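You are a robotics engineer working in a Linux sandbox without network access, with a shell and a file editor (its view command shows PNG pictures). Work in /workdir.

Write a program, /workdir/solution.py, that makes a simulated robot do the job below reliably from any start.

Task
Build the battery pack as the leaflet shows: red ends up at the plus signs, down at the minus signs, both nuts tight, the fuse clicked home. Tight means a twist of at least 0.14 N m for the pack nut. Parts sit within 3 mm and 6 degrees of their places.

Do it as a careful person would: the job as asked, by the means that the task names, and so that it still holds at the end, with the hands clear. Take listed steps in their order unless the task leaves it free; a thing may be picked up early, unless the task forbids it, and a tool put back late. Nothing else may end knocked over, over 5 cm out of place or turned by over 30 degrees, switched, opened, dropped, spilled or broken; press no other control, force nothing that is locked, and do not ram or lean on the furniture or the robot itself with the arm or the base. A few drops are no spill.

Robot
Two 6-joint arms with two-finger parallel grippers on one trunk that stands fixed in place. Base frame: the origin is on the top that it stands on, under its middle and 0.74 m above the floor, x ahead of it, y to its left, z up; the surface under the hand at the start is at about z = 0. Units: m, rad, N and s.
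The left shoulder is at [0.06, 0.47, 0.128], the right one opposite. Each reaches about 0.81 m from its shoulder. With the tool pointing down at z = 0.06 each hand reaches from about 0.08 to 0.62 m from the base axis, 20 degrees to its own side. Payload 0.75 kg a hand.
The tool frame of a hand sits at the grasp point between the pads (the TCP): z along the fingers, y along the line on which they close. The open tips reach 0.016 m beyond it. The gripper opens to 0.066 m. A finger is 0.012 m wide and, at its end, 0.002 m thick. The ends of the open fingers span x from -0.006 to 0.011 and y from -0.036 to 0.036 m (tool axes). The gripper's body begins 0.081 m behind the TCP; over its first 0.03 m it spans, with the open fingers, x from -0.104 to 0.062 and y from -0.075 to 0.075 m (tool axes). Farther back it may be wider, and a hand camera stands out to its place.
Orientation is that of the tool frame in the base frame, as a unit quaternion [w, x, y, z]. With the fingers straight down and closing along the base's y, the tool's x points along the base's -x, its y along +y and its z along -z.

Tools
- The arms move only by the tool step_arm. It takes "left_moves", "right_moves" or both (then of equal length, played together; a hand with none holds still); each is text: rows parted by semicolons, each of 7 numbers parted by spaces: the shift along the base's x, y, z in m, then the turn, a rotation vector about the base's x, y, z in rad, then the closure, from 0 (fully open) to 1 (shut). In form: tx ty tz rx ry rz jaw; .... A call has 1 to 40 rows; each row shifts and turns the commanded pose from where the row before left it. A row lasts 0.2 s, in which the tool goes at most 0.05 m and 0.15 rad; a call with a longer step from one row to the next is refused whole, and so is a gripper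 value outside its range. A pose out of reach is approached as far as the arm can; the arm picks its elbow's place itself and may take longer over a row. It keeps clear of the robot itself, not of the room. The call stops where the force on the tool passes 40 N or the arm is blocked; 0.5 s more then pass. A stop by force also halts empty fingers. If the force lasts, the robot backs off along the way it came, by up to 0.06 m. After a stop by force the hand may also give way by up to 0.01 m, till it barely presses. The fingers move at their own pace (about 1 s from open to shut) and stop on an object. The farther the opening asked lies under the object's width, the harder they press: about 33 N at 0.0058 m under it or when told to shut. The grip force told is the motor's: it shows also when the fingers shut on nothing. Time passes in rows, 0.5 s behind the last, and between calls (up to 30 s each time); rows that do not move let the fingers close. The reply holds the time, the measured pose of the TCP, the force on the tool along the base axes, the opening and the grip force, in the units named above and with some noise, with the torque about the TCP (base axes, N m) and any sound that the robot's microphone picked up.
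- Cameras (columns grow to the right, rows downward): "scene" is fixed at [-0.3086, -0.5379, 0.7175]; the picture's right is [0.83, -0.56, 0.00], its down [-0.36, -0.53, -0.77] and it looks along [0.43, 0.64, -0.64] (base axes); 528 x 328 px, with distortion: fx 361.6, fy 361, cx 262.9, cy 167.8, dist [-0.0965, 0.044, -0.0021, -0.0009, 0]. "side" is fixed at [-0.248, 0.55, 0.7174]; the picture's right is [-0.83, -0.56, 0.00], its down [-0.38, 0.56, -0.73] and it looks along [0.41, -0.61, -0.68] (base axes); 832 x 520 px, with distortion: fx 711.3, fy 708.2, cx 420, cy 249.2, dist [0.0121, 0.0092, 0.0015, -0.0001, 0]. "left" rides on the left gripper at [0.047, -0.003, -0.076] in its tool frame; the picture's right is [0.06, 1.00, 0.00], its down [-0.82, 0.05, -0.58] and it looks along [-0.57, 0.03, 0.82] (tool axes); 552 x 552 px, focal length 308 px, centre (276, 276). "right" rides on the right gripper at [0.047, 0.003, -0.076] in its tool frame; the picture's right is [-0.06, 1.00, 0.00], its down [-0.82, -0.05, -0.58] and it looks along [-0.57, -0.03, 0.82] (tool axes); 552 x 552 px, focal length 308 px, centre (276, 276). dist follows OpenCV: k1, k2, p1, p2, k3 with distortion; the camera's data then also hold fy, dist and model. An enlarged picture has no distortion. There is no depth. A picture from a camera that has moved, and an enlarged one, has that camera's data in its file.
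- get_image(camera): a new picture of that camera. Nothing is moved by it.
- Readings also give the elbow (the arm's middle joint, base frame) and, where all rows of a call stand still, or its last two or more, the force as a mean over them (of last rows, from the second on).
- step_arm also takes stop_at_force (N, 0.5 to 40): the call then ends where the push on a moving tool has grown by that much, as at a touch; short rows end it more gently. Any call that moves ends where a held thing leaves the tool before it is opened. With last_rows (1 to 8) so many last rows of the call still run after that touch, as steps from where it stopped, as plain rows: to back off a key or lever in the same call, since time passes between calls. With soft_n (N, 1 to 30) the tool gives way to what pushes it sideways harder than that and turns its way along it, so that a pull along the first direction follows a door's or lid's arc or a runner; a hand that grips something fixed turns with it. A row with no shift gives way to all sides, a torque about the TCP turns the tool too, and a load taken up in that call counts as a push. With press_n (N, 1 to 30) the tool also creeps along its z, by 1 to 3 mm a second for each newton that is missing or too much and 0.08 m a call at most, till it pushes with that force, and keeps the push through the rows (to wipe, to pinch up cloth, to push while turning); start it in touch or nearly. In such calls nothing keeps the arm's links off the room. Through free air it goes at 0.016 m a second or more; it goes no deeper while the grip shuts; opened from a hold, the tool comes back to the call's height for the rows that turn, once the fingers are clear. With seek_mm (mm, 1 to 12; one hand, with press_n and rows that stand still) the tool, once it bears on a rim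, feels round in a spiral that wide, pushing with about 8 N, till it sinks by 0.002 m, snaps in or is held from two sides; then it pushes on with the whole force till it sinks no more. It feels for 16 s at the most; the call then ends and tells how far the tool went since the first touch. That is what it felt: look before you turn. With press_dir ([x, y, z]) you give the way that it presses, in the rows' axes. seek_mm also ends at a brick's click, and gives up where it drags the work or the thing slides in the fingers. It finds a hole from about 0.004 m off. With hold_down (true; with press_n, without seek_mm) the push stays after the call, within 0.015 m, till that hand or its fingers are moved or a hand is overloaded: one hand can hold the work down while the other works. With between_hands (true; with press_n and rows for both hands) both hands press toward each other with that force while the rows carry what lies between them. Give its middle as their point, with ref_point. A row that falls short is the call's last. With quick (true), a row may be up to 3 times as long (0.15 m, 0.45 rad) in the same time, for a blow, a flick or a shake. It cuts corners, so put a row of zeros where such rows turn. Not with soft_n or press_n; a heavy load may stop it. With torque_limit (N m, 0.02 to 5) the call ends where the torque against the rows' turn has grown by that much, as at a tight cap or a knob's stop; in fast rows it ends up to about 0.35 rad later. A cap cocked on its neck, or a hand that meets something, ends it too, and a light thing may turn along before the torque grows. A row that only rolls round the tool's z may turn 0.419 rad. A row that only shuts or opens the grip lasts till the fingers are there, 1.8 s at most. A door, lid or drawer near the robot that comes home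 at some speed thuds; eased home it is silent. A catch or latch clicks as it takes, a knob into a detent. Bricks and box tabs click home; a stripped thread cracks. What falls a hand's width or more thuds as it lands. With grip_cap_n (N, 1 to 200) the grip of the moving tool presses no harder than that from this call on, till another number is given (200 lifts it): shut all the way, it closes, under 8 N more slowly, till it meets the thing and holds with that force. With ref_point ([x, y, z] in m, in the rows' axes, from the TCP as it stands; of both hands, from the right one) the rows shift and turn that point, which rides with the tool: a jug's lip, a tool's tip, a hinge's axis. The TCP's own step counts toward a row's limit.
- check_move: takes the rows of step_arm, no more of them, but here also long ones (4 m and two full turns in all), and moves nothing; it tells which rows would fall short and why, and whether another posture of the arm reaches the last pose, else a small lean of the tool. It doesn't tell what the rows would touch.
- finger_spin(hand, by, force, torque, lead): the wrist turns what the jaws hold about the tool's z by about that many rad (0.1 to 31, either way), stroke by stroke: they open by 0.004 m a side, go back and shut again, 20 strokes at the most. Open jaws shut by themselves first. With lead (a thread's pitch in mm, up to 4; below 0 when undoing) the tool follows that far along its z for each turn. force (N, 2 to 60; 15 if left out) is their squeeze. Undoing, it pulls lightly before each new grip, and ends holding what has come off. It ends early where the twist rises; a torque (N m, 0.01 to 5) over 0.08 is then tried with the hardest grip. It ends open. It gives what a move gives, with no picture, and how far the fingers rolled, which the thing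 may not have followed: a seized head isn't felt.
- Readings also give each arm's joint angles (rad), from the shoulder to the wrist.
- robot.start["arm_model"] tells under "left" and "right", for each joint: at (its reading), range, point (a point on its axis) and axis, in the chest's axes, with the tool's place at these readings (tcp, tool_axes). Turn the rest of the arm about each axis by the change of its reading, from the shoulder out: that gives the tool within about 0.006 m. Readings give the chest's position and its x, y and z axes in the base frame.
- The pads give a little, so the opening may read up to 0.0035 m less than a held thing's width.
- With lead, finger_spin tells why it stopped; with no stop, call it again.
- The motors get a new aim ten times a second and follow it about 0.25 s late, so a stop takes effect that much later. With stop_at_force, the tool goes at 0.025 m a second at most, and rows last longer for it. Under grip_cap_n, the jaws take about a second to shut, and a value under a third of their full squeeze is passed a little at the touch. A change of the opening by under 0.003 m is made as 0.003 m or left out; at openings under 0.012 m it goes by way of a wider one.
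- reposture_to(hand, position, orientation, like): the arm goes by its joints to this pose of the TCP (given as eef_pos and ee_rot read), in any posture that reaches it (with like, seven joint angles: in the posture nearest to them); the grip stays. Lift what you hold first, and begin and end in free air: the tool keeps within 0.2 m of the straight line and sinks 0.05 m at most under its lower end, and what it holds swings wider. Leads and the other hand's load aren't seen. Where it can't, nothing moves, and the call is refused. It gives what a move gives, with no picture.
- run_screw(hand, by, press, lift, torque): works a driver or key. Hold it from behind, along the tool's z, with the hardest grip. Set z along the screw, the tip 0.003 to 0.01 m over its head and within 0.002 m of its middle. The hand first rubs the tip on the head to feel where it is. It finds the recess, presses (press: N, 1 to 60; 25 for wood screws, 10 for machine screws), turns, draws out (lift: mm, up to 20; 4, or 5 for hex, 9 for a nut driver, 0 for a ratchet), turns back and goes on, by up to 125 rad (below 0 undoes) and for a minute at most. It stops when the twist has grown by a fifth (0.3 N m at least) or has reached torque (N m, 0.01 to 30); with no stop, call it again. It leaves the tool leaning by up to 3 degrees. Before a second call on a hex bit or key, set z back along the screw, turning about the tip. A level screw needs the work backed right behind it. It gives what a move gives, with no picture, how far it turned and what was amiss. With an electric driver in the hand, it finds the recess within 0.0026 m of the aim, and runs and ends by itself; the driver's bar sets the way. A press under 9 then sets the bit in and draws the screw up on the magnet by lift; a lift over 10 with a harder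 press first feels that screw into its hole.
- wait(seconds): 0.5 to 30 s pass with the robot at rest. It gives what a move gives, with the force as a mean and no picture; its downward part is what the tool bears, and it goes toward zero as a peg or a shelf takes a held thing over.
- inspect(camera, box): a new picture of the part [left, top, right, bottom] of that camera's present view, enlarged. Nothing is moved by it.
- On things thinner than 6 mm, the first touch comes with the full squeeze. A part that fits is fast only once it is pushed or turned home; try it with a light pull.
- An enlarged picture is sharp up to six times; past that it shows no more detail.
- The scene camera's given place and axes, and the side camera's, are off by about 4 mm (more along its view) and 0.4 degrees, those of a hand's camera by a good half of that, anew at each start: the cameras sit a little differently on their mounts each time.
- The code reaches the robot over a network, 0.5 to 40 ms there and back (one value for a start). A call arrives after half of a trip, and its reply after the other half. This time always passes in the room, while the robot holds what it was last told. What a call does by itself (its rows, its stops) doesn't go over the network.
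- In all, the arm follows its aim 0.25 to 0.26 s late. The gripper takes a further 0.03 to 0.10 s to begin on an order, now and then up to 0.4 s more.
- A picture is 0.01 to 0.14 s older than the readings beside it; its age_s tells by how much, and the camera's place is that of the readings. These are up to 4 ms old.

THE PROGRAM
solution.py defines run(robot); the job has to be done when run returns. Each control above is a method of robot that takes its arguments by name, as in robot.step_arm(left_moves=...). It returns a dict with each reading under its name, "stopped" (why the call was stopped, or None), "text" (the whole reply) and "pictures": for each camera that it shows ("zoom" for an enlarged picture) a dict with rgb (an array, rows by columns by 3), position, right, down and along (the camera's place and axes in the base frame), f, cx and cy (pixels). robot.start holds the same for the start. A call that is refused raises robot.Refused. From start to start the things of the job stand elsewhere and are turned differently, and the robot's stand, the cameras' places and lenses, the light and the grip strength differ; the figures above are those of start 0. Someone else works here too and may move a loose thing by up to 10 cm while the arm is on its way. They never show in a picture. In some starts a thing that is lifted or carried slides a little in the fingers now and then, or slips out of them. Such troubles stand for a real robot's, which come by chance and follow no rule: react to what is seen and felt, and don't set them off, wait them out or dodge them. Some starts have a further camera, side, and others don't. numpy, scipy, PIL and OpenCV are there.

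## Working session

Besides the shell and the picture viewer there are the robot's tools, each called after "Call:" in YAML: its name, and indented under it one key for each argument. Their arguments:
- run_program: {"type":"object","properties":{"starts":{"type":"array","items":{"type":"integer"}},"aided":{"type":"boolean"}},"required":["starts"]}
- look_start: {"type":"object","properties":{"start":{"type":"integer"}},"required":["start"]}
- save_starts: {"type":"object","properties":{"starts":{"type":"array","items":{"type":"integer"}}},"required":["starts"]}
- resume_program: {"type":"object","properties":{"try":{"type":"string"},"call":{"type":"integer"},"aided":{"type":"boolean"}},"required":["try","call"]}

Start 0 reads:
time: 0.0
left_eef_pos: [0.3059, 0.2858, 0.311]
left_ee_rot: [-0.004, 0.0, 1.0, 0.003]
left_force: [0.3, -0.5, 0.5]
left_torque: [-0.02, 0.01, -0.01]
left_gripper_width: 0.066
left_grasp_force: 0.2
left_joint angles: [0.642, -0.133, 0.0, 1.442, 0.002, 1.843, 0.642]
left_elbow: [0.076, 0.458, 0.4332]
right_eef_pos: [0.3533, -0.0291, 0.2158]
right_ee_rot: [-0.004, -0.001, 1.0, -0.006]
right_force: [-0.9, -0.5, -1.0]
right_torque: [-0.01, 0.02, -0.03]
right_gripper_width: 0.066
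right_grasp_force: 0.1
right_joint angles: [0.983, 0.822, 0.0, 0.312, 0.0, 2.021, 0.981]
right_elbow: [0.2041, -0.253, 0.2891]
chest position: [-0.0, 0.0, 0.128]
chest axes: [[1.0, 0.0, 0.0], [0.0, 1.0, 0.0], [0.0, 0.0, 1.0]]
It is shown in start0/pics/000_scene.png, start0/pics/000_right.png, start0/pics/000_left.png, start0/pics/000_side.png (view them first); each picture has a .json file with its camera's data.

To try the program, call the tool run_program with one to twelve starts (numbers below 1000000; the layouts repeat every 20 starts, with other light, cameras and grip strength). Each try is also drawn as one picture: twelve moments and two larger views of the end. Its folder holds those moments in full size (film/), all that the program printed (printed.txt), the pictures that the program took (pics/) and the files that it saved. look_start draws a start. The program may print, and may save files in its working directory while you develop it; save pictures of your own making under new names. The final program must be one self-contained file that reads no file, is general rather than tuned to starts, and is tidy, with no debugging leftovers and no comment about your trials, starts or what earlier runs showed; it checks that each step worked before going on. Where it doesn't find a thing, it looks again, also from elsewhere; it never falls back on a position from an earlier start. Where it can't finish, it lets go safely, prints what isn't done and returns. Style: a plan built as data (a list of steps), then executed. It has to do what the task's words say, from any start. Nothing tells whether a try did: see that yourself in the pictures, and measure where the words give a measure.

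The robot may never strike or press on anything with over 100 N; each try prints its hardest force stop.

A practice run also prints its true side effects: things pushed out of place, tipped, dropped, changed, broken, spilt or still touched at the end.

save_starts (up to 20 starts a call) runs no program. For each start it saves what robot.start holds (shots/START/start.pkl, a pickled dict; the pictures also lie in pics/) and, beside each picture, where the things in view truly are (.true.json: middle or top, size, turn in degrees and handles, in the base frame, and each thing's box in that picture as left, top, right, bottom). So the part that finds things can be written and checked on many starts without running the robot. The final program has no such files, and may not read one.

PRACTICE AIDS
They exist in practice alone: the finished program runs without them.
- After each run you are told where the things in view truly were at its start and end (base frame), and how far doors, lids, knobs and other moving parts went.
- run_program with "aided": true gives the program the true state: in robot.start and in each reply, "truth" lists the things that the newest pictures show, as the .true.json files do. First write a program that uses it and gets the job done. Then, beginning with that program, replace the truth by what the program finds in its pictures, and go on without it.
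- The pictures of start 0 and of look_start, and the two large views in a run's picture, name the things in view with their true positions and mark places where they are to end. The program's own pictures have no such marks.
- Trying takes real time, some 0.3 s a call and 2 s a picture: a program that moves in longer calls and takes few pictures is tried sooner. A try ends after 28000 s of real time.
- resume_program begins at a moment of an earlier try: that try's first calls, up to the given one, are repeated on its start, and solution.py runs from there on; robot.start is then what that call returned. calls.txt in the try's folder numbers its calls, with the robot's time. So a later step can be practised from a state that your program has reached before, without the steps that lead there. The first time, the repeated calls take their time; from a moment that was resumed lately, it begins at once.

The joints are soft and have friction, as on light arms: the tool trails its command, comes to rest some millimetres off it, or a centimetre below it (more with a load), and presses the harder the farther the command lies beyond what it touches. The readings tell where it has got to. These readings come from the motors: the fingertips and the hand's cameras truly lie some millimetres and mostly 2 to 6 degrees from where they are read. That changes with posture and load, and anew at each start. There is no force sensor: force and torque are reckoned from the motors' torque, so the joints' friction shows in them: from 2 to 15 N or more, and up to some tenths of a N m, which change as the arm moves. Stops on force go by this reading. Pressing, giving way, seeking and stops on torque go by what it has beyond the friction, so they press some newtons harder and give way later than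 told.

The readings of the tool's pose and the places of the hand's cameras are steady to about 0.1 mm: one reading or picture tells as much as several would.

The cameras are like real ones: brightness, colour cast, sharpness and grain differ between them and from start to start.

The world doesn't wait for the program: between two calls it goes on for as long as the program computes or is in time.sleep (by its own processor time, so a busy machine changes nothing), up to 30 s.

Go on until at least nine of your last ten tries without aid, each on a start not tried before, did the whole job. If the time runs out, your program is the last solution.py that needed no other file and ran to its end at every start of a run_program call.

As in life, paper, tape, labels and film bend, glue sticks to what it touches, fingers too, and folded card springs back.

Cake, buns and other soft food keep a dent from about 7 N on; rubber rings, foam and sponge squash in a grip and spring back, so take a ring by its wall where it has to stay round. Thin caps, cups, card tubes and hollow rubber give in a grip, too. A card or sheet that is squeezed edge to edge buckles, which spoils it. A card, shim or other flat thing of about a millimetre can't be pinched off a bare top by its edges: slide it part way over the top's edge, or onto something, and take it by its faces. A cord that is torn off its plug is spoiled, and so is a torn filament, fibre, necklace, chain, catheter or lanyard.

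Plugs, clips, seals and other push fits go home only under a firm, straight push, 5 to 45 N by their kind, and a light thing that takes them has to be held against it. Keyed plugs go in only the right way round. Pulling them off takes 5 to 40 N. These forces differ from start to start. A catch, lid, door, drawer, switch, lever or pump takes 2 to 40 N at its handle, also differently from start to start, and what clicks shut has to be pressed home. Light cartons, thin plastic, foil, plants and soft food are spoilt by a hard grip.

```bash
cd /workdir; ls -laR . | head -50; cat start0/pics/*.json; nproc; free -g; python3 -c "import cv2, numpy, scipy; print(cv2.__version__, numpy.__version__, scipy.__version__)"
```

```text
.:
total 16
drwxr-xr-x  4 agent agent 4096 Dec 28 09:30 .
drwxr-xr-x 22 root  root  4096 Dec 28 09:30 ..
drwxr-xr-x  2 agent agent 4096 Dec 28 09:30 pics
drwxr-xr-x  3 agent agent 4096 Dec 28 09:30 start0

./pics:
total 8
drwxr-xr-x 2 agent agent 4096 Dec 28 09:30 .
drwxr-xr-x 4 agent agent 4096 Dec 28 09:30 ..

./start0:
total 12
drwxr-xr-x 3 agent agent 4096 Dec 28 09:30 .
drwxr-xr-x 4 agent agent 4096 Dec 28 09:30 ..
drwxr-xr-x 2 agent agent 4096 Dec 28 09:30 pics

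./start0/pics:
total 1644
drwxr-xr-x 2 agent agent   4096 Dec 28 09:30 .
drwxr-xr-x 3 agent agent   4096 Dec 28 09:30 ..
-rw-r--r-- 1 agent agent    195 Jan  1  1970 000_left.json
-rw-r--r-- 1 agent agent 387078 Jan  1  1970 000_left.png
-rw-r--r-- 1 agent agent    199 Jan  1  1970 000_right.json
-rw-r--r-- 1 agent agent 416469 Jan  1  1970 000_right.png
-rw-r--r-- 1 agent agent    277 Jan  1  1970 000_scene.json
-rw-r--r-- 1 agent agent 267368 Jan  1  1970 000_scene.png
-rw-r--r-- 1 agent agent    275 Jan  1  1970 000_side.json
-rw-r--r-- 1 agent agent 580843 Jan  1  1970 000_side.png
{"position": [0.2597, 0.2819, 0.387], "right": [-0.0593, 0.9982, 0.0063], "down": [0.821, 0.0451, 0.5691], "along": [0.5678, 0.039, -0.8223], "f": 308.4, "cx": 276.0, "cy": 276.0, "age_s": 0.021}{"position": [0.3067, -0.0262, 0.2921], "right": [0.059, 0.9982, -0.0119], "down": [0.8208, -0.0417, 0.5698], "along": [0.5683, -0.0433, -0.8217], "f": 308.4, "cx": 276.0, "cy": 276.0, "age_s": 0.05}{"position": [-0.3086, -0.5379, 0.7175], "right": [0.8258, -0.564, 0.0], "down": [-0.3604, -0.5276, -0.7692], "along": [0.4339, 0.6352, -0.639], "f": 361.6, "cx": 262.9, "cy": 167.8, "fy": 361.0, "dist": [-0.0965, 0.044, -0.0021, -0.0009, 0], "model": "radial", "age_s": 0.026}{"position": [-0.248, 0.55, 0.7174], "right": [-0.8271, -0.5621, 0.0], "down": [-0.3823, 0.5625, -0.7331], "along": [0.4121, -0.6064, -0.6801], "f": 711.3, "cx": 420.0, "cy": 249.2, "fy": 708.2, "dist": [0.0121, 0.0092, 0.0015, -0.0001, 0], "model": "radial", "age_s": 0.038}2
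               total        used        free      shared  buff/cache   available
Mem:               3           0           3           0           0           3
Swap:              0           0           0
4.12.0 2.3.5 1.16.1
```

View /workdir/start0/pics/000_scene.png

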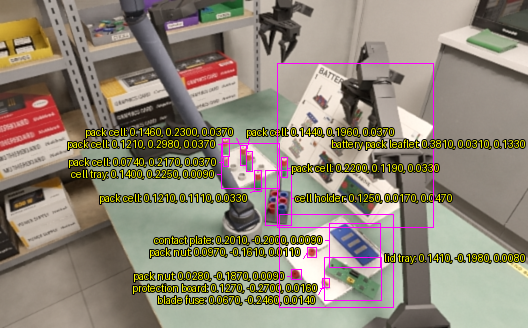

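View /workdir/start0/pics/000_right.png

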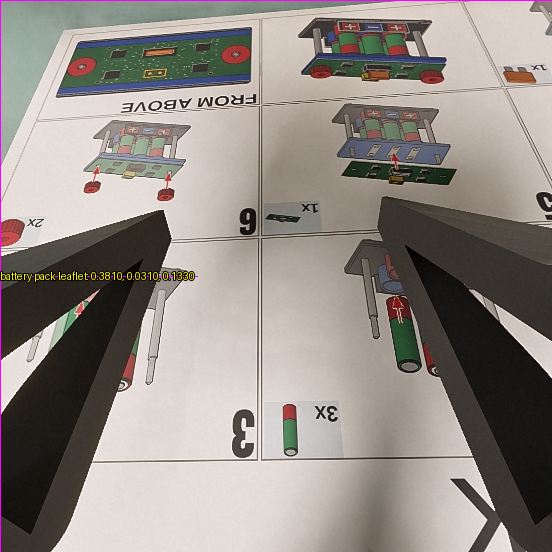

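View /workdir/start0/pics/000_left.png

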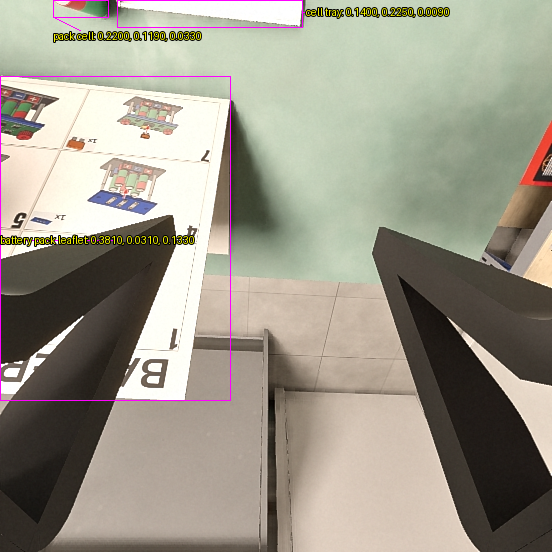

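View /workdir/start0/pics/000_side.png

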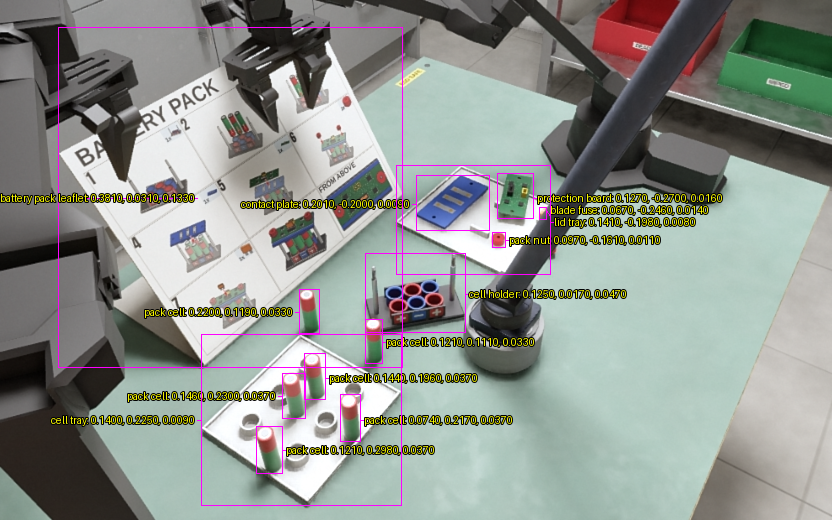

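Call:
save_starts:
  starts: [0,1,2,3,4,5,6,7,8,9,10,11,12,13,14,15,16,17,18,19]

```text
shots/0: start.pkl, pics/000_scene.true.json, pics/000_right.true.json, pics/000_left.true.json, pics/000_side.true.json
shots/1: start.pkl, pics/000_scene.true.json, pics/000_right.true.json, pics/000_left.true.json, pics/000_side.true.json
shots/2: start.pkl, pics/000_scene.true.json, pics/000_right.true.json, pics/000_left.true.json, pics/000_side.true.json
shots/3: start.pkl, pics/000_scene.true.json, pics/000_right.true.json, pics/000_left.true.json, pics/000_side.true.json
shots/4: start.pkl, pics/000_scene.true.json, pics/000_right.true.json, pics/000_left.true.json, pics/000_side.true.json
shots/5: start.pkl, pics/000_scene.true.json, pics/000_right.true.json, pics/000_left.true.json, pics/000_side.true.json
shots/6: start.pkl, pics/000_scene.true.json, pics/000_right.true.json, pics/000_left.true.json, pics/000_side.true.json
shots/7: start.pkl, pics/000_scene.true.json, pics/000_right.true.json, pics/000_left.true.json, pics/000_side.true.json
shots/8: start.pkl, pics/000_scene.true.json, pics/000_right.true.json, pics/000_left.true.json, pics/000_side.true.json
shots/9: start.pkl, pics/000_scene.true.json, pics/000_right.true.json, pics/000_left.true.json, pics/000_side.true.json
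shots/10: start.pkl, pics/000_scene.true.json, pics/000_right.true.json, pics/000_left.true.json, pics/000_side.true.json
shots/11: start.pkl, pics/000_scene.true.json, pics/000_right.true.json, pics/000_left.true.json, pics/000_side.true.json
shots/12: start.pkl, pics/000_scene.true.json, pics/000_right.true.json, pics/000_left.true.json, pics/000_side.true.json
shots/13: start.pkl, pics/000_scene.true.json, pics/000_right.true.json, pics/000_left.true.json, pics/000_side.true.json
shots/14: start.pkl, pics/000_scene.true.json, pics/000_right.true.json, pics/000_left.true.json, pics/000_side.true.json
shots/15: start.pkl, pics/000_scene.true.json, pics/000_right.true.json, pics/000_left.true.json, pics/000_side.true.json
shots/16: start.pkl, pics/000_scene.true.json, pics/000_right.true.json, pics/000_left.true.json, pics/000_side.true.json
shots/17: start.pkl, pics/000_scene.true.json, pics/000_right.true.json, pics/000_left.true.json, pics/000_side.true.json
shots/18: start.pkl, pics/000_scene.true.json, pics/000_right.true.json, pics/000_left.true.json, pics/000_side.true.json
shots/19: start.pkl, pics/000_scene.true.json, pics/000_right.true.json, pics/000_left.true.json, pics/000_side.true.json
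```

Call:
look_start:
  start: 1

```text
time: 0.0
left_eef_pos: [0.3018, 0.1868, 0.2861]
left_ee_rot: [-0.003, 0.0, 1.0, 0.004]
left_force: [0.1, -0.2, -0.2]
left_torque: [0.02, 0.0, -0.02]
left_gripper_width: 0.066
left_grasp_force: 0.0
left_joint angles: [0.864, 0.072, 0.0, 1.288, 0.002, 1.791, 0.864]
left_elbow: [0.1131, 0.4079, 0.4231]
right_eef_pos: [0.353, -0.0298, 0.2151]
right_ee_rot: [-0.003, -0.001, 1.0, -0.006]
right_force: [0.3, -0.3, 1.1]
right_torque: [0.0, 0.02, -0.02]
right_gripper_width: 0.066
right_grasp_force: 0.0
right_joint angles: [0.983, 0.805, 0.0, 0.347, 0.0, 2.004, 0.981]
right_elbow: [0.2032, -0.2559, 0.293]
chest position: [0.0, -0.0001, 0.128]
chest axes: [[1.0, 0.0, 0.0], [0.0, 1.0, 0.0], [0.0, 0.0, 1.0]]
pictures: runs/002_start1/pics/000_scene.png, runs/002_start1/pics/000_right.png, runs/002_start1/pics/000_left.png, runs/002_start1/pics/000_side.png
```

```bash
cd /workdir; ls shots/0 shots/0/pics; cat shots/0/pics/000_side.true.json; echo; python3 -c "
import pickle
d=pickle.load(open('shots/0/start.pkl','rb'))
for k,v in d.items():
    if k=='pictures':
        for c,p in v.items(): print(c,{a:(b if a!='rgb' else b.shape) for a,b in p.items()})
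    else: print(k,repr(v))
"
```

```text
shots/0:
pics
start.pkl

shots/0/pics:
000_left.json
000_left.png
000_left.true.json
000_right.json
000_right.png
000_right.true.json
000_scene.json
000_scene.png
000_scene.true.json
000_side.json
000_side.png
000_side.true.json
{"time_s": 0.0, "things": [{"name": "cell holder", "centre": [0.125, 0.017, 0.047], "size": [0.124, 0.06, 0.094], "yaw": -132.0, "tilt": 0, "foot_top_z": [0.0, 0.094], "box": [365, 253, 465, 332]}, {"name": "pack cell", "centre": [0.144, 0.196, 0.037], "size": [0.018, 0.018, 0.065], "yaw": 167.0, "tilt": 0, "foot_top_z": [0.004, 0.069], "box": [304, 353, 325, 399]}, {"name": "pack cell", "centre": [0.074, 0.217, 0.037], "size": [0.018, 0.018, 0.065], "yaw": -170.0, "tilt": 0, "foot_top_z": [0.004, 0.069], "box": [340, 394, 360, 441]}, {"name": "pack cell", "centre": [0.121, 0.298, 0.037], "size": [0.018, 0.018, 0.065], "yaw": -2.0, "tilt": 0, "foot_top_z": [0.004, 0.069], "box": [256, 426, 282, 473]}, {"name": "pack cell", "centre": [0.146, 0.23, 0.037], "size": [0.018, 0.018, 0.065], "yaw": 6.0, "tilt": 0, "foot_top_z": [0.004, 0.069], "box": [282, 373, 305, 418]}, {"name": "pack cell", "centre": [0.22, 0.119, 0.033], "size": [0.018, 0.018, 0.065], "yaw": 121.0, "tilt": 0, "foot_top_z": [0.0, 0.065], "box": [299, 289, 319, 333]}, {"name": "pack cell", "centre": [0.121, 0.111, 0.033], "size": [0.018, 0.018, 0.065], "yaw": -79.0, "tilt": 0, "foot_top_z": [0.0, 0.065], "box": [365, 319, 382, 363]}, {"name": "contact plate", "centre": [0.201, -0.2, 0.009], "size": [0.124, 0.054, 0.01], "yaw": -92.0, "tilt": 0, "foot_top_z": [0.004, 0.014], "box": [416, 175, 489, 230]}, {"name": "protection board", "centre": [0.127, -0.27, 0.016], "size": [0.124, 0.042, 0.013], "yaw": 112.0, "tilt": 8, "foot_top_z": [0.001, 0.031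], "box": [497, 173, 533, 218]}, {"name": "blade fuse", "centre": [0.067, -0.246, 0.014], "size": [0.019, 0.005, 0.02], "yaw": -92.0, "tilt": 0, "foot_top_z": [0.004, 0.024], "box": [539, 207, 546, 219]}, {"name": "pack nut", "centre": [0.097, -0.161, 0.011], "size": [0.02, 0.02, 0.013], "yaw": -79.0, "tilt": 0, "foot_top_z": [0.004, 0.017], "box": [492, 232, 505, 247]}, {"name": "pack nut", "centre": [0.028, -0.187, 0.009], "size": [0.02, 0.02, 0.013], "yaw": 70.0, "tilt": 30, "foot_top_z": [-0.004, 0.021]}, {"name": "battery pack leaflet", "centre": [0.381, 0.031, 0.133], "size": [0.42, 0.193, 0.265], "yaw": -91.0, "tilt": 0, "foot_top_z": [0.0, 0.265], "box": [58, 27, 402, 367]}, {"name": "lid tray", "centre": [0.141, -0.198, 0.008], "size": [0.18, 0.21, 0.016], "yaw": -92.0, "tilt": 0, "foot_top_z": [0.0, 0.016], "box": [396, 165, 550, 274]}, {"name": "cell tray", "centre": [0.14, 0.225, 0.009], "size": [0.17, 0.16, 0.018], "yaw": -90.0, "tilt": 0, "foot_top_z": [0.0, 0.018], "box": [201, 334, 401, 505]}]}
stopped None
text 'time: 0.0\nleft_eef_pos: [0.3059, 0.2858, 0.311]\nleft_ee_rot: [-0.004, 0.0, 1.0, 0.003]\nleft_force: [0.3, -0.5, 0.5]\nleft_torque: [-0.02, 0.01, -0.01]\nleft_gripper_width: 0.066\nleft_grasp_force: 0.2\nleft_joint angles: [0.642, -0.133, 0.0, 1.442, 0.002, 1.843, 0.642]\nleft_elbow: [0.076, 0.458, 0.4332]\nright_eef_pos: [0.3533, -0.0291, 0.2158]\nright_ee_rot: [-0.004, -0.001, 1.0, -0.006]\nright_force: [-0.9, -0.5, -1.0]\nright_torque: [-0.01, 0.02, -0.03]\nright_gripper_width: 0.066\nright_grasp_force: 0.1\nright_joint angles: [0.983, 0.822, 0.0, 0.312, 0.0, 2.021, 0.981]\nright_elbow: [0.2041, -0.253, 0.2891]\nchest position: [-0.0, 0.0, 0.128]\nchest axes: [[1.0, 0.0, 0.0], [0.0, 1.0, 0.0], [0.0, 0.0, 1.0]]'
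time 0.0
left_eef_pos [0.3059, 0.2858, 0.311]
left_ee_rot [-0.004, 0.0, 1.0, 0.003]
left_force [0.3, -0.5, 0.5]
left_torque [-0.02, 0.01, -0.01]
left_gripper_width 0.066
left_grasp_force 0.2
left_joint angles [0.642, -0.133, 0.0, 1.442, 0.002, 1.843, 0.642]
left_elbow [0.076, 0.458, 0.4332]
right_eef_pos [0.3533, -0.0291, 0.2158]
right_ee_rot [-0.004, -0.001, 1.0, -0.006]
right_force [-0.9, -0.5, -1.0]
right_torque [-0.01, 0.02, -0.03]
right_gripper_width 0.066
right_grasp_force 0.1
right_joint angles [0.983, 0.822, 0.0, 0.312, 0.0, 2.021, 0.981]
right_elbow [0.2041, -0.253, 0.2891]
chest position [-0.0, 0.0, 0.128]
chest axes [[1.0, 0.0, 0.0], [0.0, 1.0, 0.0], [0.0, 0.0, 1.0]]
scene {'position': array([-0.3086, -0.5379,  0.7175]), 'right': array([ 0.8258, -0.564 ,  0.    ]), 'down': array([-0.3604, -0.5276, -0.7692]), 'along': array([ 0.4339,  0.6352, -0.639 ]), 'f': 361.6, 'cx': 262.9, 'cy': 167.8, 'fy': 361.0, 'dist': array([-0.0965,  0.044 , -0.0021, -0.0009,  0.    ]), 'model': 'radial', 'age_s': 0.026, 'rgb': (328, 528, 3)}
right {'position': array([ 0.3067, -0.0262,  0.2921]), 'right': array([ 0.059 ,  0.9982, -0.0119]), 'down': array([ 0.8208, -0.0417,  0.5698]), 'along': array([ 0.5683, -0.0433, -0.8217]), 'f': 308.4, 'cx': 276.0, 'cy': 276.0, 'age_s': 0.05, 'rgb': (552, 552, 3)}
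left {'position': array([0.2597, 0.2819, 0.387 ]), 'right': array([-0.0593,  0.9982,  0.0063]), 'down': array([0.821 , 0.0451, 0.5691]), 'along': array([ 0.5678,  0.039 , -0.8223]), 'f': 308.4, 'cx': 276.0, 'cy': 276.0, 'age_s': 0.021, 'rgb': (552, 552, 3)}
side {'position': array([-0.248 ,  0.55  ,  0.7174]), 'right': array([-0.8271, -0.5621,  0.    ]), 'down': array([-0.3823,  0.5625, -0.7331]), 'along': array([ 0.4121, -0.6064, -0.6801]), 'f': 711.3, 'cx': 420.0, 'cy': 249.2, 'fy': 708.2, 'dist': array([ 0.0121,  0.0092,  0.0015, -0.0001,  0.    ]), 'model': 'radial', 'age_s': 0.038, 'rgb': (520, 832, 3)}
arm_model {'left': {'at': [0.64298, -0.1323, 0.00017, 1.44164, 0.00105, 1.84289, 0.64263], 'range': [[-3.05433, 3.05433], [-1.81514, 1.22173], [0.0, 0.0], [0.03491, 3.10669], [-3.05433, 3.05433], [-1.8326, 2.19911], [-3.05433, 3.05433]], 'point': [[0.06, 0.47, -0.048], [0.06, 0.47, 0.0], [0.06, 0.47, 0.0], [0.0756, 0.4583, 0.3053], [0.2302, 0.3425, 0.357], [0.3075, 0.2846, 0.3828], [0.3065, 0.2852, 0.2781]], 'axis': [[0.0, 0.0, -1.0], [0.5996, 0.8003, 0.0], [0.0, 0.0, 0.0], [0.5996, 0.8003, 0.0], [-0.7731, 0.5792, -0.2586], [0.5999, 0.8001, -0.001], [0.0091, -0.0055, 0.9999]], 'slides': [False, False, False, False, False, False, False], 'tcp': [0.3057, 0.2857, 0.1831], 'tool_axes': [[-1.0, -0.0001, 0.0083], [-0.0001, 1.0, 0.0055], [-0.0083, 0.0055, -1.0]]}, 'right': {'at': [0.98349, 0.82222, 0.0, 0.31206, 0.00087, 2.02179, 0.98175], 'range': [[-3.05433, 3.05433], [-1.81514, 1.22173], [0.0, 0.0], [0.03491, 3.10669], [-3.05433, 3.05433], [-1.8326, 2.19911], [-3.05433, 3.05433]], 'point': [[0.06, -0.47, -0.048], [0.06, -0.47, 0.0], [0.06, -0.47, 0.0], [0.2043, -0.2533, 0.1606], [0.3047, -0.1024, 0.2451], [0.3549, -0.027, 0.2874], [0.354, -0.0282, 0.1827]], 'axis': [[0.0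, 0.0, 1.0], [-0.8324, 0.5542, 0.0], [0.0, 0.0, 0.0], [-0.8324, 0.5542, 0.0], [0.5022, 0.7544, 0.4227], [-0.8326, 0.5539, 0.0008], [-0.0087, -0.0116, -0.9999]], 'slides': [False, False, False, False, False, False, False], 'tcp': [0.3533, -0.0293, 0.0877], 'tool_axes': [[-1.0, -0.0013, 0.0079], [-0.0014, 0.9999, -0.0116], [-0.0079, -0.0116, -0.9999]]}}
```

View /workdir/runs/002_start1/pics/000_side.png

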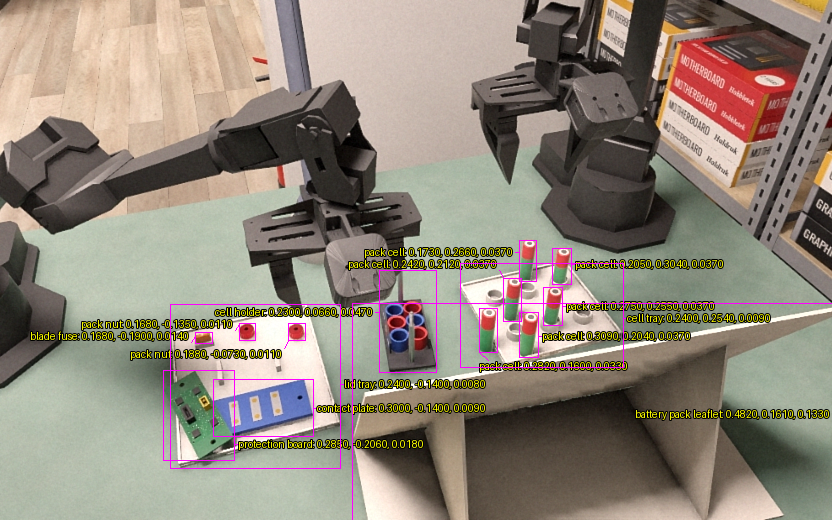

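```bash
cd /workdir; mkdir -p dev; cat > dev/show.py <<'E'
import json,glob,pickle,numpy as np
for s in range(20):
    th={}
    allt=[]
    for f in glob.glob(f'shots/{s}/pics/*.true.json'):
        for t in json.load(open(f))['things']:
            k=(t['name'],tuple(t['centre']))
            th[k]=t
    d=pickle.load(open(f'shots/{s}/start.pkl','rb'))
    print('== start',s, 'side',d['pictures']['side']['position'],d['pictures']['side']['rgb'].shape,round(d['pictures']['side']['f']),'scene',d['pictures']['scene']['position'],d['pictures']['scene']['rgb'].shape,round(d['pictures']['scene']['f']), d['pictures']['left']['rgb'].shape, d['pictures']['left']['f'])
    print('   L',d['left_eef_pos'],'R',d['right_eef_pos'], d['arm_model']['left']['point'][1])
    print('   cells', [ (t['centre'],t['tilt']) for k,t in sorted(th.items()) if k[0]=='pack cell'])
    print('   ', '; '.join(f"{k[0].split()[-1] if 'tray' not in k[0] else k[0]} {t['centre']} {t['yaw']:.0f} t{t['tilt']}" for k,t in sorted(th.items()) if k[0]!='pack cell'))
E
python3 dev/show.py
```

```text
== start 0 side [-0.248   0.55    0.7174] (520, 832, 3) 711 scene [-0.3086 -0.5379  0.7175] (328, 528, 3) 362 (552, 552, 3) 308.4
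   L [0.3059, 0.2858, 0.311] R [0.3533, -0.0291, 0.2158] [0.06, 0.47, 0.0]
   cells [([0.074, 0.217, 0.037], 0), ([0.121, 0.111, 0.033], 0), ([0.121, 0.298, 0.037], 0), ([0.144, 0.196, 0.037], 0), ([0.146, 0.23, 0.037], 0), ([0.22, 0.119, 0.033], 0)]
    leaflet [0.381, 0.031, 0.133] -91 t0; fuse [0.067, -0.246, 0.014] -92 t0; holder [0.125, 0.017, 0.047] -132 t0; cell tray [0.14, 0.225, 0.009] -90 t0; plate [0.201, -0.2, 0.009] -92 t0; lid tray [0.141, -0.198, 0.008] -92 t0; nut [0.028, -0.187, 0.009] 70 t30; nut [0.097, -0.161, 0.011] -79 t0; board [0.127, -0.27, 0.016] 112 t8
== start 1 side [ 0.8379 -0.116   0.6601] (520, 832, 3) 676 scene [-0.244  -0.5362  0.6602] (328, 528, 3) 407 (552, 552, 3) 308.4
   L [0.3018, 0.1868, 0.2861] R [0.353, -0.0298, 0.2151] [0.06, 0.47, 0.0]
   cells [([0.173, 0.266, 0.037], 0), ([0.205, 0.304, 0.037], 0), ([0.242, 0.212, 0.037], 0), ([0.275, 0.255, 0.037], 0), ([0.282, 0.16, 0.033], 0), ([0.309, 0.204, 0.037], 0)]
    leaflet [0.482, 0.161, 0.133] -95 t0; fuse [0.168, -0.19, 0.014] -90 t0; holder [0.23, 0.066, 0.047] 171 t0; cell tray [0.24, 0.254, 0.009] -89 t0; plate [0.3, -0.14, 0.009] -90 t0; lid tray [0.24, -0.14, 0.008] -90 t0; nut [0.168, -0.135, 0.011] -90 t0; nut [0.188, -0.073, 0.011] -52 t0; board [0.285, -0.206, 0.018] 17 t10
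== start 2 side [-0.2045  0.5745  0.6871] (520, 832, 3) 694 scene [-0.3375 -0.5503  0.6805] (328, 528, 3) 407 (552, 552, 3) 308.4
   L [0.3254, 0.2641, 0.2917] R [0.338, -0.1051, 0.2166] [0.06, 0.47, 0.0]
   cells [([0.102, 0.179, 0.037], 0), ([0.103, 0.239, 0.037], 0), ([0.133, 0.278, 0.037], 0), ([0.176, 0.278, 0.037], 0), ([0.201, 0.11, 0.033], 0), ([0.224, 0.145, 0.037], 0)]
    leaflet [0.427, 0.024, 0.133] -93 t0; fuse [0.118, -0.24, 0.014] -90 t0; holder [0.198, -0.002, 0.047] 127 t0; cell tray [0.17, 0.205, 0.009] -90 t0; plate [0.25, -0.19, 0.009] -90 t0; lid tray [0.19, -0.19, 0.008] -90 t0; nut [0.118, -0.185, 0.011] -90 t0; nut [0.16, -0.14, 0.011] 171 t0; board [0.205, -0.284, 0.013] 110 t7
== start 3 side [-0.2958  0.5803  0.6481] (520, 832, 3) 721 scene [-0.3103 -0.671   1.0347] (328, 528, 3) 407 (552, 552, 3) 308.4
   L [0.3375, 0.2482, 0.2737] R [0.3528, -0.0324, 0.2151] [0.06, 0.47, 0.0]
   cells [([0.126, 0.254, 0.037], 0), ([0.175, 0.301, 0.033], 0), ([0.188, 0.244, 0.037], 0), ([0.232, 0.15, 0.037], 0), ([0.271, 0.181, 0.037], 0), ([0.28, 0.252, 0.033], 0)]
    leaflet [0.426, -0.009, 0.133] -86 t0; fuse [0.118, -0.24, 0.014] -90 t0; holder [0.188, -0.011, 0.047] 102 t0; cell tray [0.198, 0.208, 0.009] -75 t0; plate [0.25, -0.19, 0.009] -90 t0; lid tray [0.19, -0.19, 0.008] -90 t0; nut [0.106, -0.113, 0.011] -166 t0; nut [0.132, -0.172, 0.011] 73 t0; board [0.153, -0.157, 0.021] -15 t2
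== start 4 side [-0.5138 -0.7188  1.3709] (520, 832, 3) 721 scene [-0.1951 -0.3428  0.8056] (328, 528, 3) 329 (552, 552, 3) 308.4
   L [0.4003, 0.3118, 0.2572] R [0.3436, -0.0854, 0.2163] [0.06, 0.47, 0.0]
   cells [([0.181, 0.192, 0.037], 0), ([0.239, 0.216, 0.037], 0), ([0.246, 0.157, 0.033], 0), ([0.288, 0.347, 0.033], 0), ([0.303, 0.232, 0.037], 0), ([0.316, 0.288, 0.037], 0)]
    leaflet [0.481, 0.142, 0.133] -92 t0; fuse [0.159, -0.195, 0.014] -94 t0; holder [0.257, 0.055, 0.047] 136 t0; cell tray [0.246, 0.253, 0.009] -95 t0; plate [0.294, -0.154, 0.009] -94 t0; lid tray [0.234, -0.15, 0.008] -94 t0; nut [0.124, -0.041, 0.007] 53 t0; nut [0.146, -0.141, 0.011] -117 t0; board [0.218, -0.09, 0.018] -28 t7
== start 5 side [ 0.8054 -0.2401  0.6745] (520, 832, 3) 656 scene [-0.2624  0.4908  0.6746] (328, 528, 3) 407 (552, 552, 3) 308.4
   L [0.3527, 0.2254, 0.2177] R [0.3485, -0.0595, 0.2159] [0.06, 0.47, 0.0]
   cells [([0.232, 0.161, 0.033], 0), ([0.278, 0.239, 0.037], 0), ([0.29, 0.197, 0.037], 0), ([0.293, 0.298, 0.037], 0), ([0.325, 0.205, 0.037], 0), ([0.348, 0.159, 0.033], 0)]
    leaflet [0.529, 0.126, 0.133] -90 t0; fuse [0.218, -0.19, 0.014] -90 t0; holder [0.285, 0.049, 0.047] 178 t0; cell tray [0.29, 0.255, 0.009] -90 t0; plate [0.35, -0.14, 0.009] -90 t0; lid tray [0.29, -0.14, 0.008] -90 t0; nut [0.202, -0.164, 0.011] 173 t0; nut [0.225, -0.063, 0.011] -131 t0; board [0.307, -0.205, 0.017] -115 t5
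== start 6 side [ 0.8539 -0.1907  0.5903] (520, 832, 3) 712 scene [-0.3217 -0.5271  0.5904] (328, 528, 3) 407 (552, 552, 3) 308.4
   L [0.3038, 0.2884, 0.2857] R [0.3489, -0.0613, 0.2151] [0.06, 0.47, 0.0]
   cells [([0.205, 0.255, 0.037], 0), ([0.205, 0.305, 0.037], 0), ([0.241, 0.207, 0.037], 0), ([0.3, 0.255, 0.037], 0), ([0.304, 0.322, 0.037], 0), ([0.306, 0.209, 0.037], 0)]
    leaflet [0.482, 0.123, 0.133] -93 t0; fuse [0.168, -0.19, 0.014] -90 t0; holder [0.231, 0.053, 0.047] -35 t0; cell tray [0.24, 0.255, 0.009] -90 t0; plate [0.3, -0.14, 0.009] -90 t0; lid tray [0.24, -0.14, 0.008] -90 t0; nut [0.188, -0.126, 0.011] 78 t0; nut [0.236, -0.159, 0.011] -169 t0; board [0.28, -0.227, 0.014] -162 t10
== start 7 side [ 0.7902 -0.2956  0.6975] (520, 832, 3) 574 scene [-0.2705 -0.8364  0.8697] (328, 528, 3) 407 (552, 552, 3) 308.4
   L [0.3026, 0.29, 0.3134] R [0.2903, 0.0034, 0.2156] [0.06, 0.47, 0.0]
   cells [([0.2, 0.2, 0.033], 0), ([0.2, 0.335, 0.033], 0), ([0.234, 0.161, 0.033], 0), ([0.291, 0.205, 0.037], 0), ([0.292, 0.241, 0.037], 0), ([0.345, 0.321, 0.037], 0)]
    leaflet [0.535, 0.09, 0.133] -86 t0; fuse [0.218, -0.19, 0.014] -90 t0; holder [0.275, 0.062, 0.047] 171 t0; cell tray [0.29, 0.255, 0.009] -90 t0; plate [0.35, -0.14, 0.009] -90 t0; lid tray [0.29, -0.14, 0.008] -90 t0; nut [0.176, -0.125, 0.009] -89 t27; nut [0.246, -0.068, 0.011] 34 t0; board [0.341, -0.229, 0.014] -103 t8
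== start 8 side [-0.0924  0.5213  0.7914] (520, 832, 3) 622 scene [-0.291  -0.3914  0.7914] (328, 528, 3) 358 (552, 552, 3) 308.4
   L [0.3246, 0.2637, 0.2181] R [0.2873, -0.0417, 0.2428] [0.06, 0.47, 0.0]
   cells [([0.115, 0.197, 0.037], 0), ([0.125, 0.265, 0.037], 0), ([0.176, 0.197, 0.037], 0), ([0.187, 0.138, 0.037], 0), ([0.212, 0.251, 0.037], 0), ([0.238, 0.164, 0.037], 0)]
    leaflet [0.443, -0.023, 0.133] -93 t0; fuse [0.135, -0.272, 0.014] -75 t0; holder [0.155, -0.018, 0.047] -6 t0; cell tray [0.181, 0.198, 0.009] -85 t0; plate [0.25, -0.191, 0.009] -75 t0; lid tray [0.192, -0.206, 0.008] -75 t0; nut [0.109, -0.171, 0.011] -75 t0; nut [0.121, -0.219, 0.011] -75 t0; board [0.245, -0.18, 0.018] 17 t0
== start 9 side [-0.2966 -0.4426  0.569 ] (520, 832, 3) 721 scene [-0.2979  0.5601  0.5691] (328, 528, 3) 407 (552, 552, 3) 308.4
   L [0.3028, 0.1847, 0.3007] R [0.3458, -0.076, 0.2156] [0.06, 0.47, 0.0]
   cells [([0.272, 0.24, 0.037], 0), ([0.29, 0.201, 0.037], 0), ([0.296, 0.301, 0.037], 0), ([0.323, 0.159, 0.033], 0), ([0.349, 0.309, 0.037], 0), ([0.357, 0.222, 0.037], 0)]
    leaflet [0.537, 0.002, 0.133] -89 t0; fuse [0.218, -0.19, 0.014] -90 t0; holder [0.276, 0.05, 0.047] 88 t0; cell tray [0.29, 0.255, 0.009] -90 t0; plate [0.35, -0.14, 0.009] -90 t0; lid tray [0.29, -0.14, 0.008] -90 t0; nut [0.201, -0.083, 0.011] -171 t0; nut [0.218, -0.135, 0.011] -90 t0; board [0.356, -0.081, 0.018] 168 t0
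== start 10 side [-0.276  -0.8266  1.382 ] (520, 832, 3) 721 scene [ 0.7736 -0.0716  0.8065] (328, 528, 3) 362 (552, 552, 3) 308.4
   L [0.2908, 0.2031, 0.2804] R [0.3502, -0.0549, 0.2155] [0.06, 0.47, 0.0]
   cells [([0.253, 0.27, 0.037], 0), ([0.256, 0.215, 0.037], 0), ([0.325, 0.25, 0.037], 0), ([0.329, 0.14, 0.037], 0), ([0.367, 0.282, 0.037], 0), ([0.389, 0.208, 0.037], 0)]
    leaflet [0.588, -0.016, 0.133] -93 t0; fuse [0.277, -0.248, 0.014] -84 t0; holder [0.303, 0.008, 0.047] 145 t0; cell tray [0.324, 0.212, 0.009] -86 t0; plate [0.404, -0.184, 0.009] -84 t0; lid tray [0.344, -0.191, 0.008] -84 t0; nut [0.224, -0.146, 0.008] 0 t28; nut [0.229, -0.195, 0.007] -126 t0; board [0.316, -0.155, 0.02] -49 t0
== start 11 side [ 0.8687 -0.7495  0.8203] (520, 832, 3) 721 scene [-0.3113 -0.5192  0.6031] (328, 528, 3) 407 (552, 552, 3) 308.4
   L [0.3257, 0.1402, 0.2541] R [0.3193, -0.154, 0.2171] [0.06, 0.47, 0.0]
   cells [([0.223, 0.134, 0.037], 0), ([0.247, 0.177, 0.037], 0), ([0.255, 0.105, 0.037], 0), ([0.306, 0.196, 0.037], 0), ([0.345, 0.227, 0.037], 0), ([0.381, 0.182, 0.033], 0)]
    leaflet [0.527, -0.021, 0.133] -92 t0; fuse [0.215, -0.276, 0.014] -93 t0; holder [0.292, -0.016, 0.047] 15 t0; cell tray [0.29, 0.155, 0.009] -90 t0; plate [0.341, -0.252, 0.009] 90 t0; lid tray [0.289, -0.23, 0.008] -93 t0; nut [0.197, -0.228, 0.011] 14 t0; nut [0.219, -0.17, 0.012] -93 t12; board [0.199, -0.157, 0.018] -177 t12
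== start 12 side [-0.1001  0.0123  0.9372] (520, 832, 3) 721 scene [-0.242   0.5252  0.6355] (328, 528, 3) 407 (552, 552, 3) 308.4
   L [0.2813, 0.2158, 0.306] R [0.3445, -0.0805, 0.2158] [0.06, 0.47, 0.0]
   cells [([0.233, 0.259, 0.037], 0), ([0.281, 0.254, 0.037], 0), ([0.292, 0.194, 0.037], 0), ([0.316, 0.236, 0.037], 0), ([0.379, 0.223, 0.033], 0), ([0.395, 0.283, 0.033], 0)]
    leaflet [0.546, 0.054, 0.133] -91 t0; fuse [0.22, -0.245, 0.014] -87 t0; holder [0.251, 0.017, 0.047] 121 t0; cell tray [0.29, 0.205, 0.009] -90 t0; plate [0.349, -0.188, 0.009] -87 t0; lid tray [0.289, -0.191, 0.008] -87 t0; nut [0.195, -0.119, 0.011] 162 t8; nut [0.217, -0.19, 0.011] -87 t0; board [0.281, -0.134, 0.018] 142 t6
== start 13 side [0.8346 0.0745 0.7044] (520, 832, 3) 721 scene [-0.2273 -0.3778  0.7109] (328, 528, 3) 390 (552, 552, 3) 308.4
   L [0.2953, 0.1965, 0.3006] R [0.3468, -0.0734, 0.2164] [0.06, 0.47, 0.0]
   cells [([0.234, 0.297, 0.037], 0), ([0.263, 0.204, 0.037], 0), ([0.285, 0.27, 0.037], 0), ([0.297, 0.317, 0.037], 0), ([0.342, 0.324, 0.037], 0), ([0.365, 0.193, 0.037], 0)]
    leaflet [0.541, 0.09, 0.133] -87 t0; fuse [0.217, -0.189, 0.014] -91 t0; holder [0.323, 0.061, 0.047] 8 t0; cell tray [0.299, 0.253, 0.009] -92 t0; plate [0.35, -0.141, 0.009] -91 t0; lid tray [0.29, -0.14, 0.008] -91 t0; nut [0.217, -0.06, 0.011] 105 t9; nut [0.218, -0.134, 0.011] -91 t0; board [0.299, -0.067, 0.016] -161 t9
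== start 14 side [-0.3256 -0.5081  0.4907] (520, 832, 3) 721 scene [ 0.7449 -0.059   0.7355] (328, 528, 3) 382 (552, 552, 3) 308.4
   L [0.2722, 0.2271, 0.3258] R [0.2888, -0.0242, 0.2153] [0.06, 0.47, 0.0]
   cells [([0.15, 0.298, 0.033], 0), ([0.173, 0.207, 0.037], 0), ([0.218, 0.351, 0.033], 0), ([0.24, 0.235, 0.037], 0), ([0.306, 0.238, 0.037], 0), ([0.308, 0.193, 0.037], 0)]
    leaflet [0.486, 0.184, 0.133] -89 t0; fuse [0.168, -0.19, 0.014] -90 t0; holder [0.226, 0.084, 0.047] -127 t0; cell tray [0.24, 0.255, 0.009] -90 t0; plate [0.289, -0.128, 0.009] -100 t0; lid tray [0.24, -0.14, 0.008] -90 t0; nut [0.168, -0.135, 0.011] -90 t0; nut [0.168, -0.085, 0.011] -90 t1; board [0.161, -0.059, 0.016] -18 t18
== start 15 side [-0.2331 -0.2617  0.8501] (520, 832, 3) 552 scene [-0.1884  0.4496  0.8501] (328, 528, 3) 379 (552, 552, 3) 308.4
   L [0.2846, 0.3071, 0.3398] R [0.2899, -0.0017, 0.215] [0.06, 0.47, 0.0]
   cells [([0.149, 0.265, 0.033], 0), ([0.203, 0.351, 0.033], 0), ([0.259, 0.274, 0.037], 0), ([0.303, 0.283, 0.037], 0), ([0.326, 0.35, 0.033], 0), ([0.353, 0.194, 0.009], 90)]
    leaflet [0.48, -0.005, 0.133] -92 t0; fuse [0.165, -0.203, 0.014] -92 t0; holder [0.272, 0.021, 0.047] 77 t0; cell tray [0.24, 0.255, 0.009] -90 t0; plate [0.299, -0.158, 0.009] -92 t0; lid tray [0.239, -0.155, 0.008] -92 t0; nut [0.151, -0.142, 0.011] -32 t0; nut [0.167, -0.097, 0.012] -93 t13; board [0.129, -0.1, 0.015] 40 t13
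== start 16 side [-0.0786  0.4088  0.8703] (520, 832, 3) 672 scene [-0.144  -0.4021  0.862 ] (328, 528, 3) 307 (552, 552, 3) 308.4
   L [0.3662, 0.2025, 0.2168] R [0.3446, -0.0802, 0.2156] [0.06, 0.47, 0.0]
   cells [([0.149, 0.137, 0.033], 0), ([0.224, 0.229, 0.037], 0), ([0.261, 0.222, 0.037], 0), ([0.264, 0.133, 0.037], 0), ([0.275, 0.255, 0.037], 0), ([0.365, 0.262, 0.009], 90)]
    leaflet [0.495, 0.094, 0.133] -91 t0; fuse [0.171, -0.263, 0.014] -87 t0; holder [0.238, -0.002, 0.047] 115 t0; cell tray [0.24, 0.205, 0.009] -90 t0; plate [0.3, -0.205, 0.009] -87 t0; lid tray [0.24, -0.209, 0.008] -87 t0; nut [0.165, -0.158, 0.011] -87 t0; nut [0.201, -0.21, 0.011] -81 t0; board [0.267, -0.243, 0.019] 109 t3
== start 17 side [-0.2396  0.5946  0.606 ] (520, 832, 3) 709 scene [-0.2581 -0.6162  0.606 ] (328, 528, 3) 407 (552, 552, 3) 308.4
   L [0.3276, 0.1349, 0.2162] R [0.3388, -0.103, 0.2164] [0.06, 0.47, 0.0]
   cells [([0.149, 0.292, 0.033], 0), ([0.15, 0.187, 0.033], 0), ([0.18, 0.14, 0.037], 0), ([0.204, 0.228, 0.037], 0), ([0.275, 0.205, 0.037], 0), ([0.327, 0.112, 0.033], 0)]
    leaflet [0.485, 0.097, 0.133] -87 t0; fuse [0.168, -0.24, 0.014] -90 t0; holder [0.213, 0.014, 0.047] -18 t0; cell tray [0.24, 0.205, 0.009] -90 t0; plate [0.3, -0.19, 0.009] -90 t0; lid tray [0.24, -0.19, 0.008] -90 t0; nut [0.121, -0.189, 0.007] 50 t0; nut [0.168, -0.135, 0.011] -90 t0; board [0.258, -0.29, 0.012] 23 t10
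== start 18 side [-0.2705 -0.3314  0.7458] (520, 832, 3) 670 scene [-0.2262  0.4713  0.7459] (328, 528, 3) 407 (552, 552, 3) 308.4
   L [0.2699, 0.2301, 0.317] R [0.3505, -0.0567, 0.2401] [0.06, 0.47, 0.0]
   cells [([0.187, 0.217, 0.037], 0), ([0.195, 0.16, 0.033], 0), ([0.234, 0.183, 0.037], 0), ([0.266, 0.286, 0.037], 0), ([0.275, 0.205, 0.037], 0), ([0.329, 0.166, 0.033], 0)]
    leaflet [0.482, 0.038, 0.133] -92 t0; fuse [0.168, -0.19, 0.014] -90 t0; holder [0.222, 0.046, 0.047] 179 t0; cell tray [0.24, 0.255, 0.009] -90 t0; plate [0.3, -0.14, 0.009] -90 t0; lid tray [0.24, -0.14, 0.008] -90 t0; nut [0.168, -0.085, 0.011] -90 t0; board [0.179, -0.113, 0.021] 36 t1
== start 19 side [-0.029  -0.4947  0.8441] (520, 832, 3) 601 scene [-0.1585  0.2665  0.8442] (328, 528, 3) 407 (552, 552, 3) 308.4
   L [0.3433, 0.0881, 0.2161] R [0.402, -0.2846, 0.2175] [0.06, 0.47, 0.0]
   cells [([0.18, 0.125, 0.037], 0), ([0.181, 0.085, 0.037], 0), ([0.238, 0.095, 0.037], 0), ([0.243, 0.204, 0.037], 0), ([0.244, 0.135, 0.037], 0), ([0.311, 0.166, 0.037], 0)]
    leaflet [0.491, 0.005, 0.133] -86 t0; fuse [0.168, -0.29, 0.014] -90 t0; holder [0.251, -0.065, 0.047] 19 t0; cell tray [0.244, 0.16, 0.009] -87 t0; plate [0.3, -0.24, 0.009] -90 t0; lid tray [0.24, -0.24, 0.008] -90 t0; nut [0.192, -0.189, 0.011] 60 t0; nut [0.202, -0.252, 0.011] 149 t0; board [0.269, -0.292, 0.018] 76 t7
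```

```bash
cd /workdir; cat > dev/mont.py <<'E'
import pickle,numpy as np,cv2
for cam in ['side','scene']:
  for g in range(2):
    ims=[]
    for s in range(g*10,g*10+10):
        d=pickle.load(open(f'shots/{s}/start.pkl','rb'))
        im=cv2.resize(d['pictures'][cam]['rgb'][:,:,::-1],(640,400),interpolation=cv2.INTER_AREA).copy()
        cv2.putText(im,str(s),(5,30),0,1,(0,255,255),2)
        ims.append(im)
    ims+= [np.zeros_like(ims[0])]*2
    cv2.imwrite(f'dev/m_{cam}{g}.jpg',np.vstack([np.hstack(ims[i*3:i*3+3]) for i in range(4)]))
E
python3 dev/mont.py
```

```text
(no output)
```

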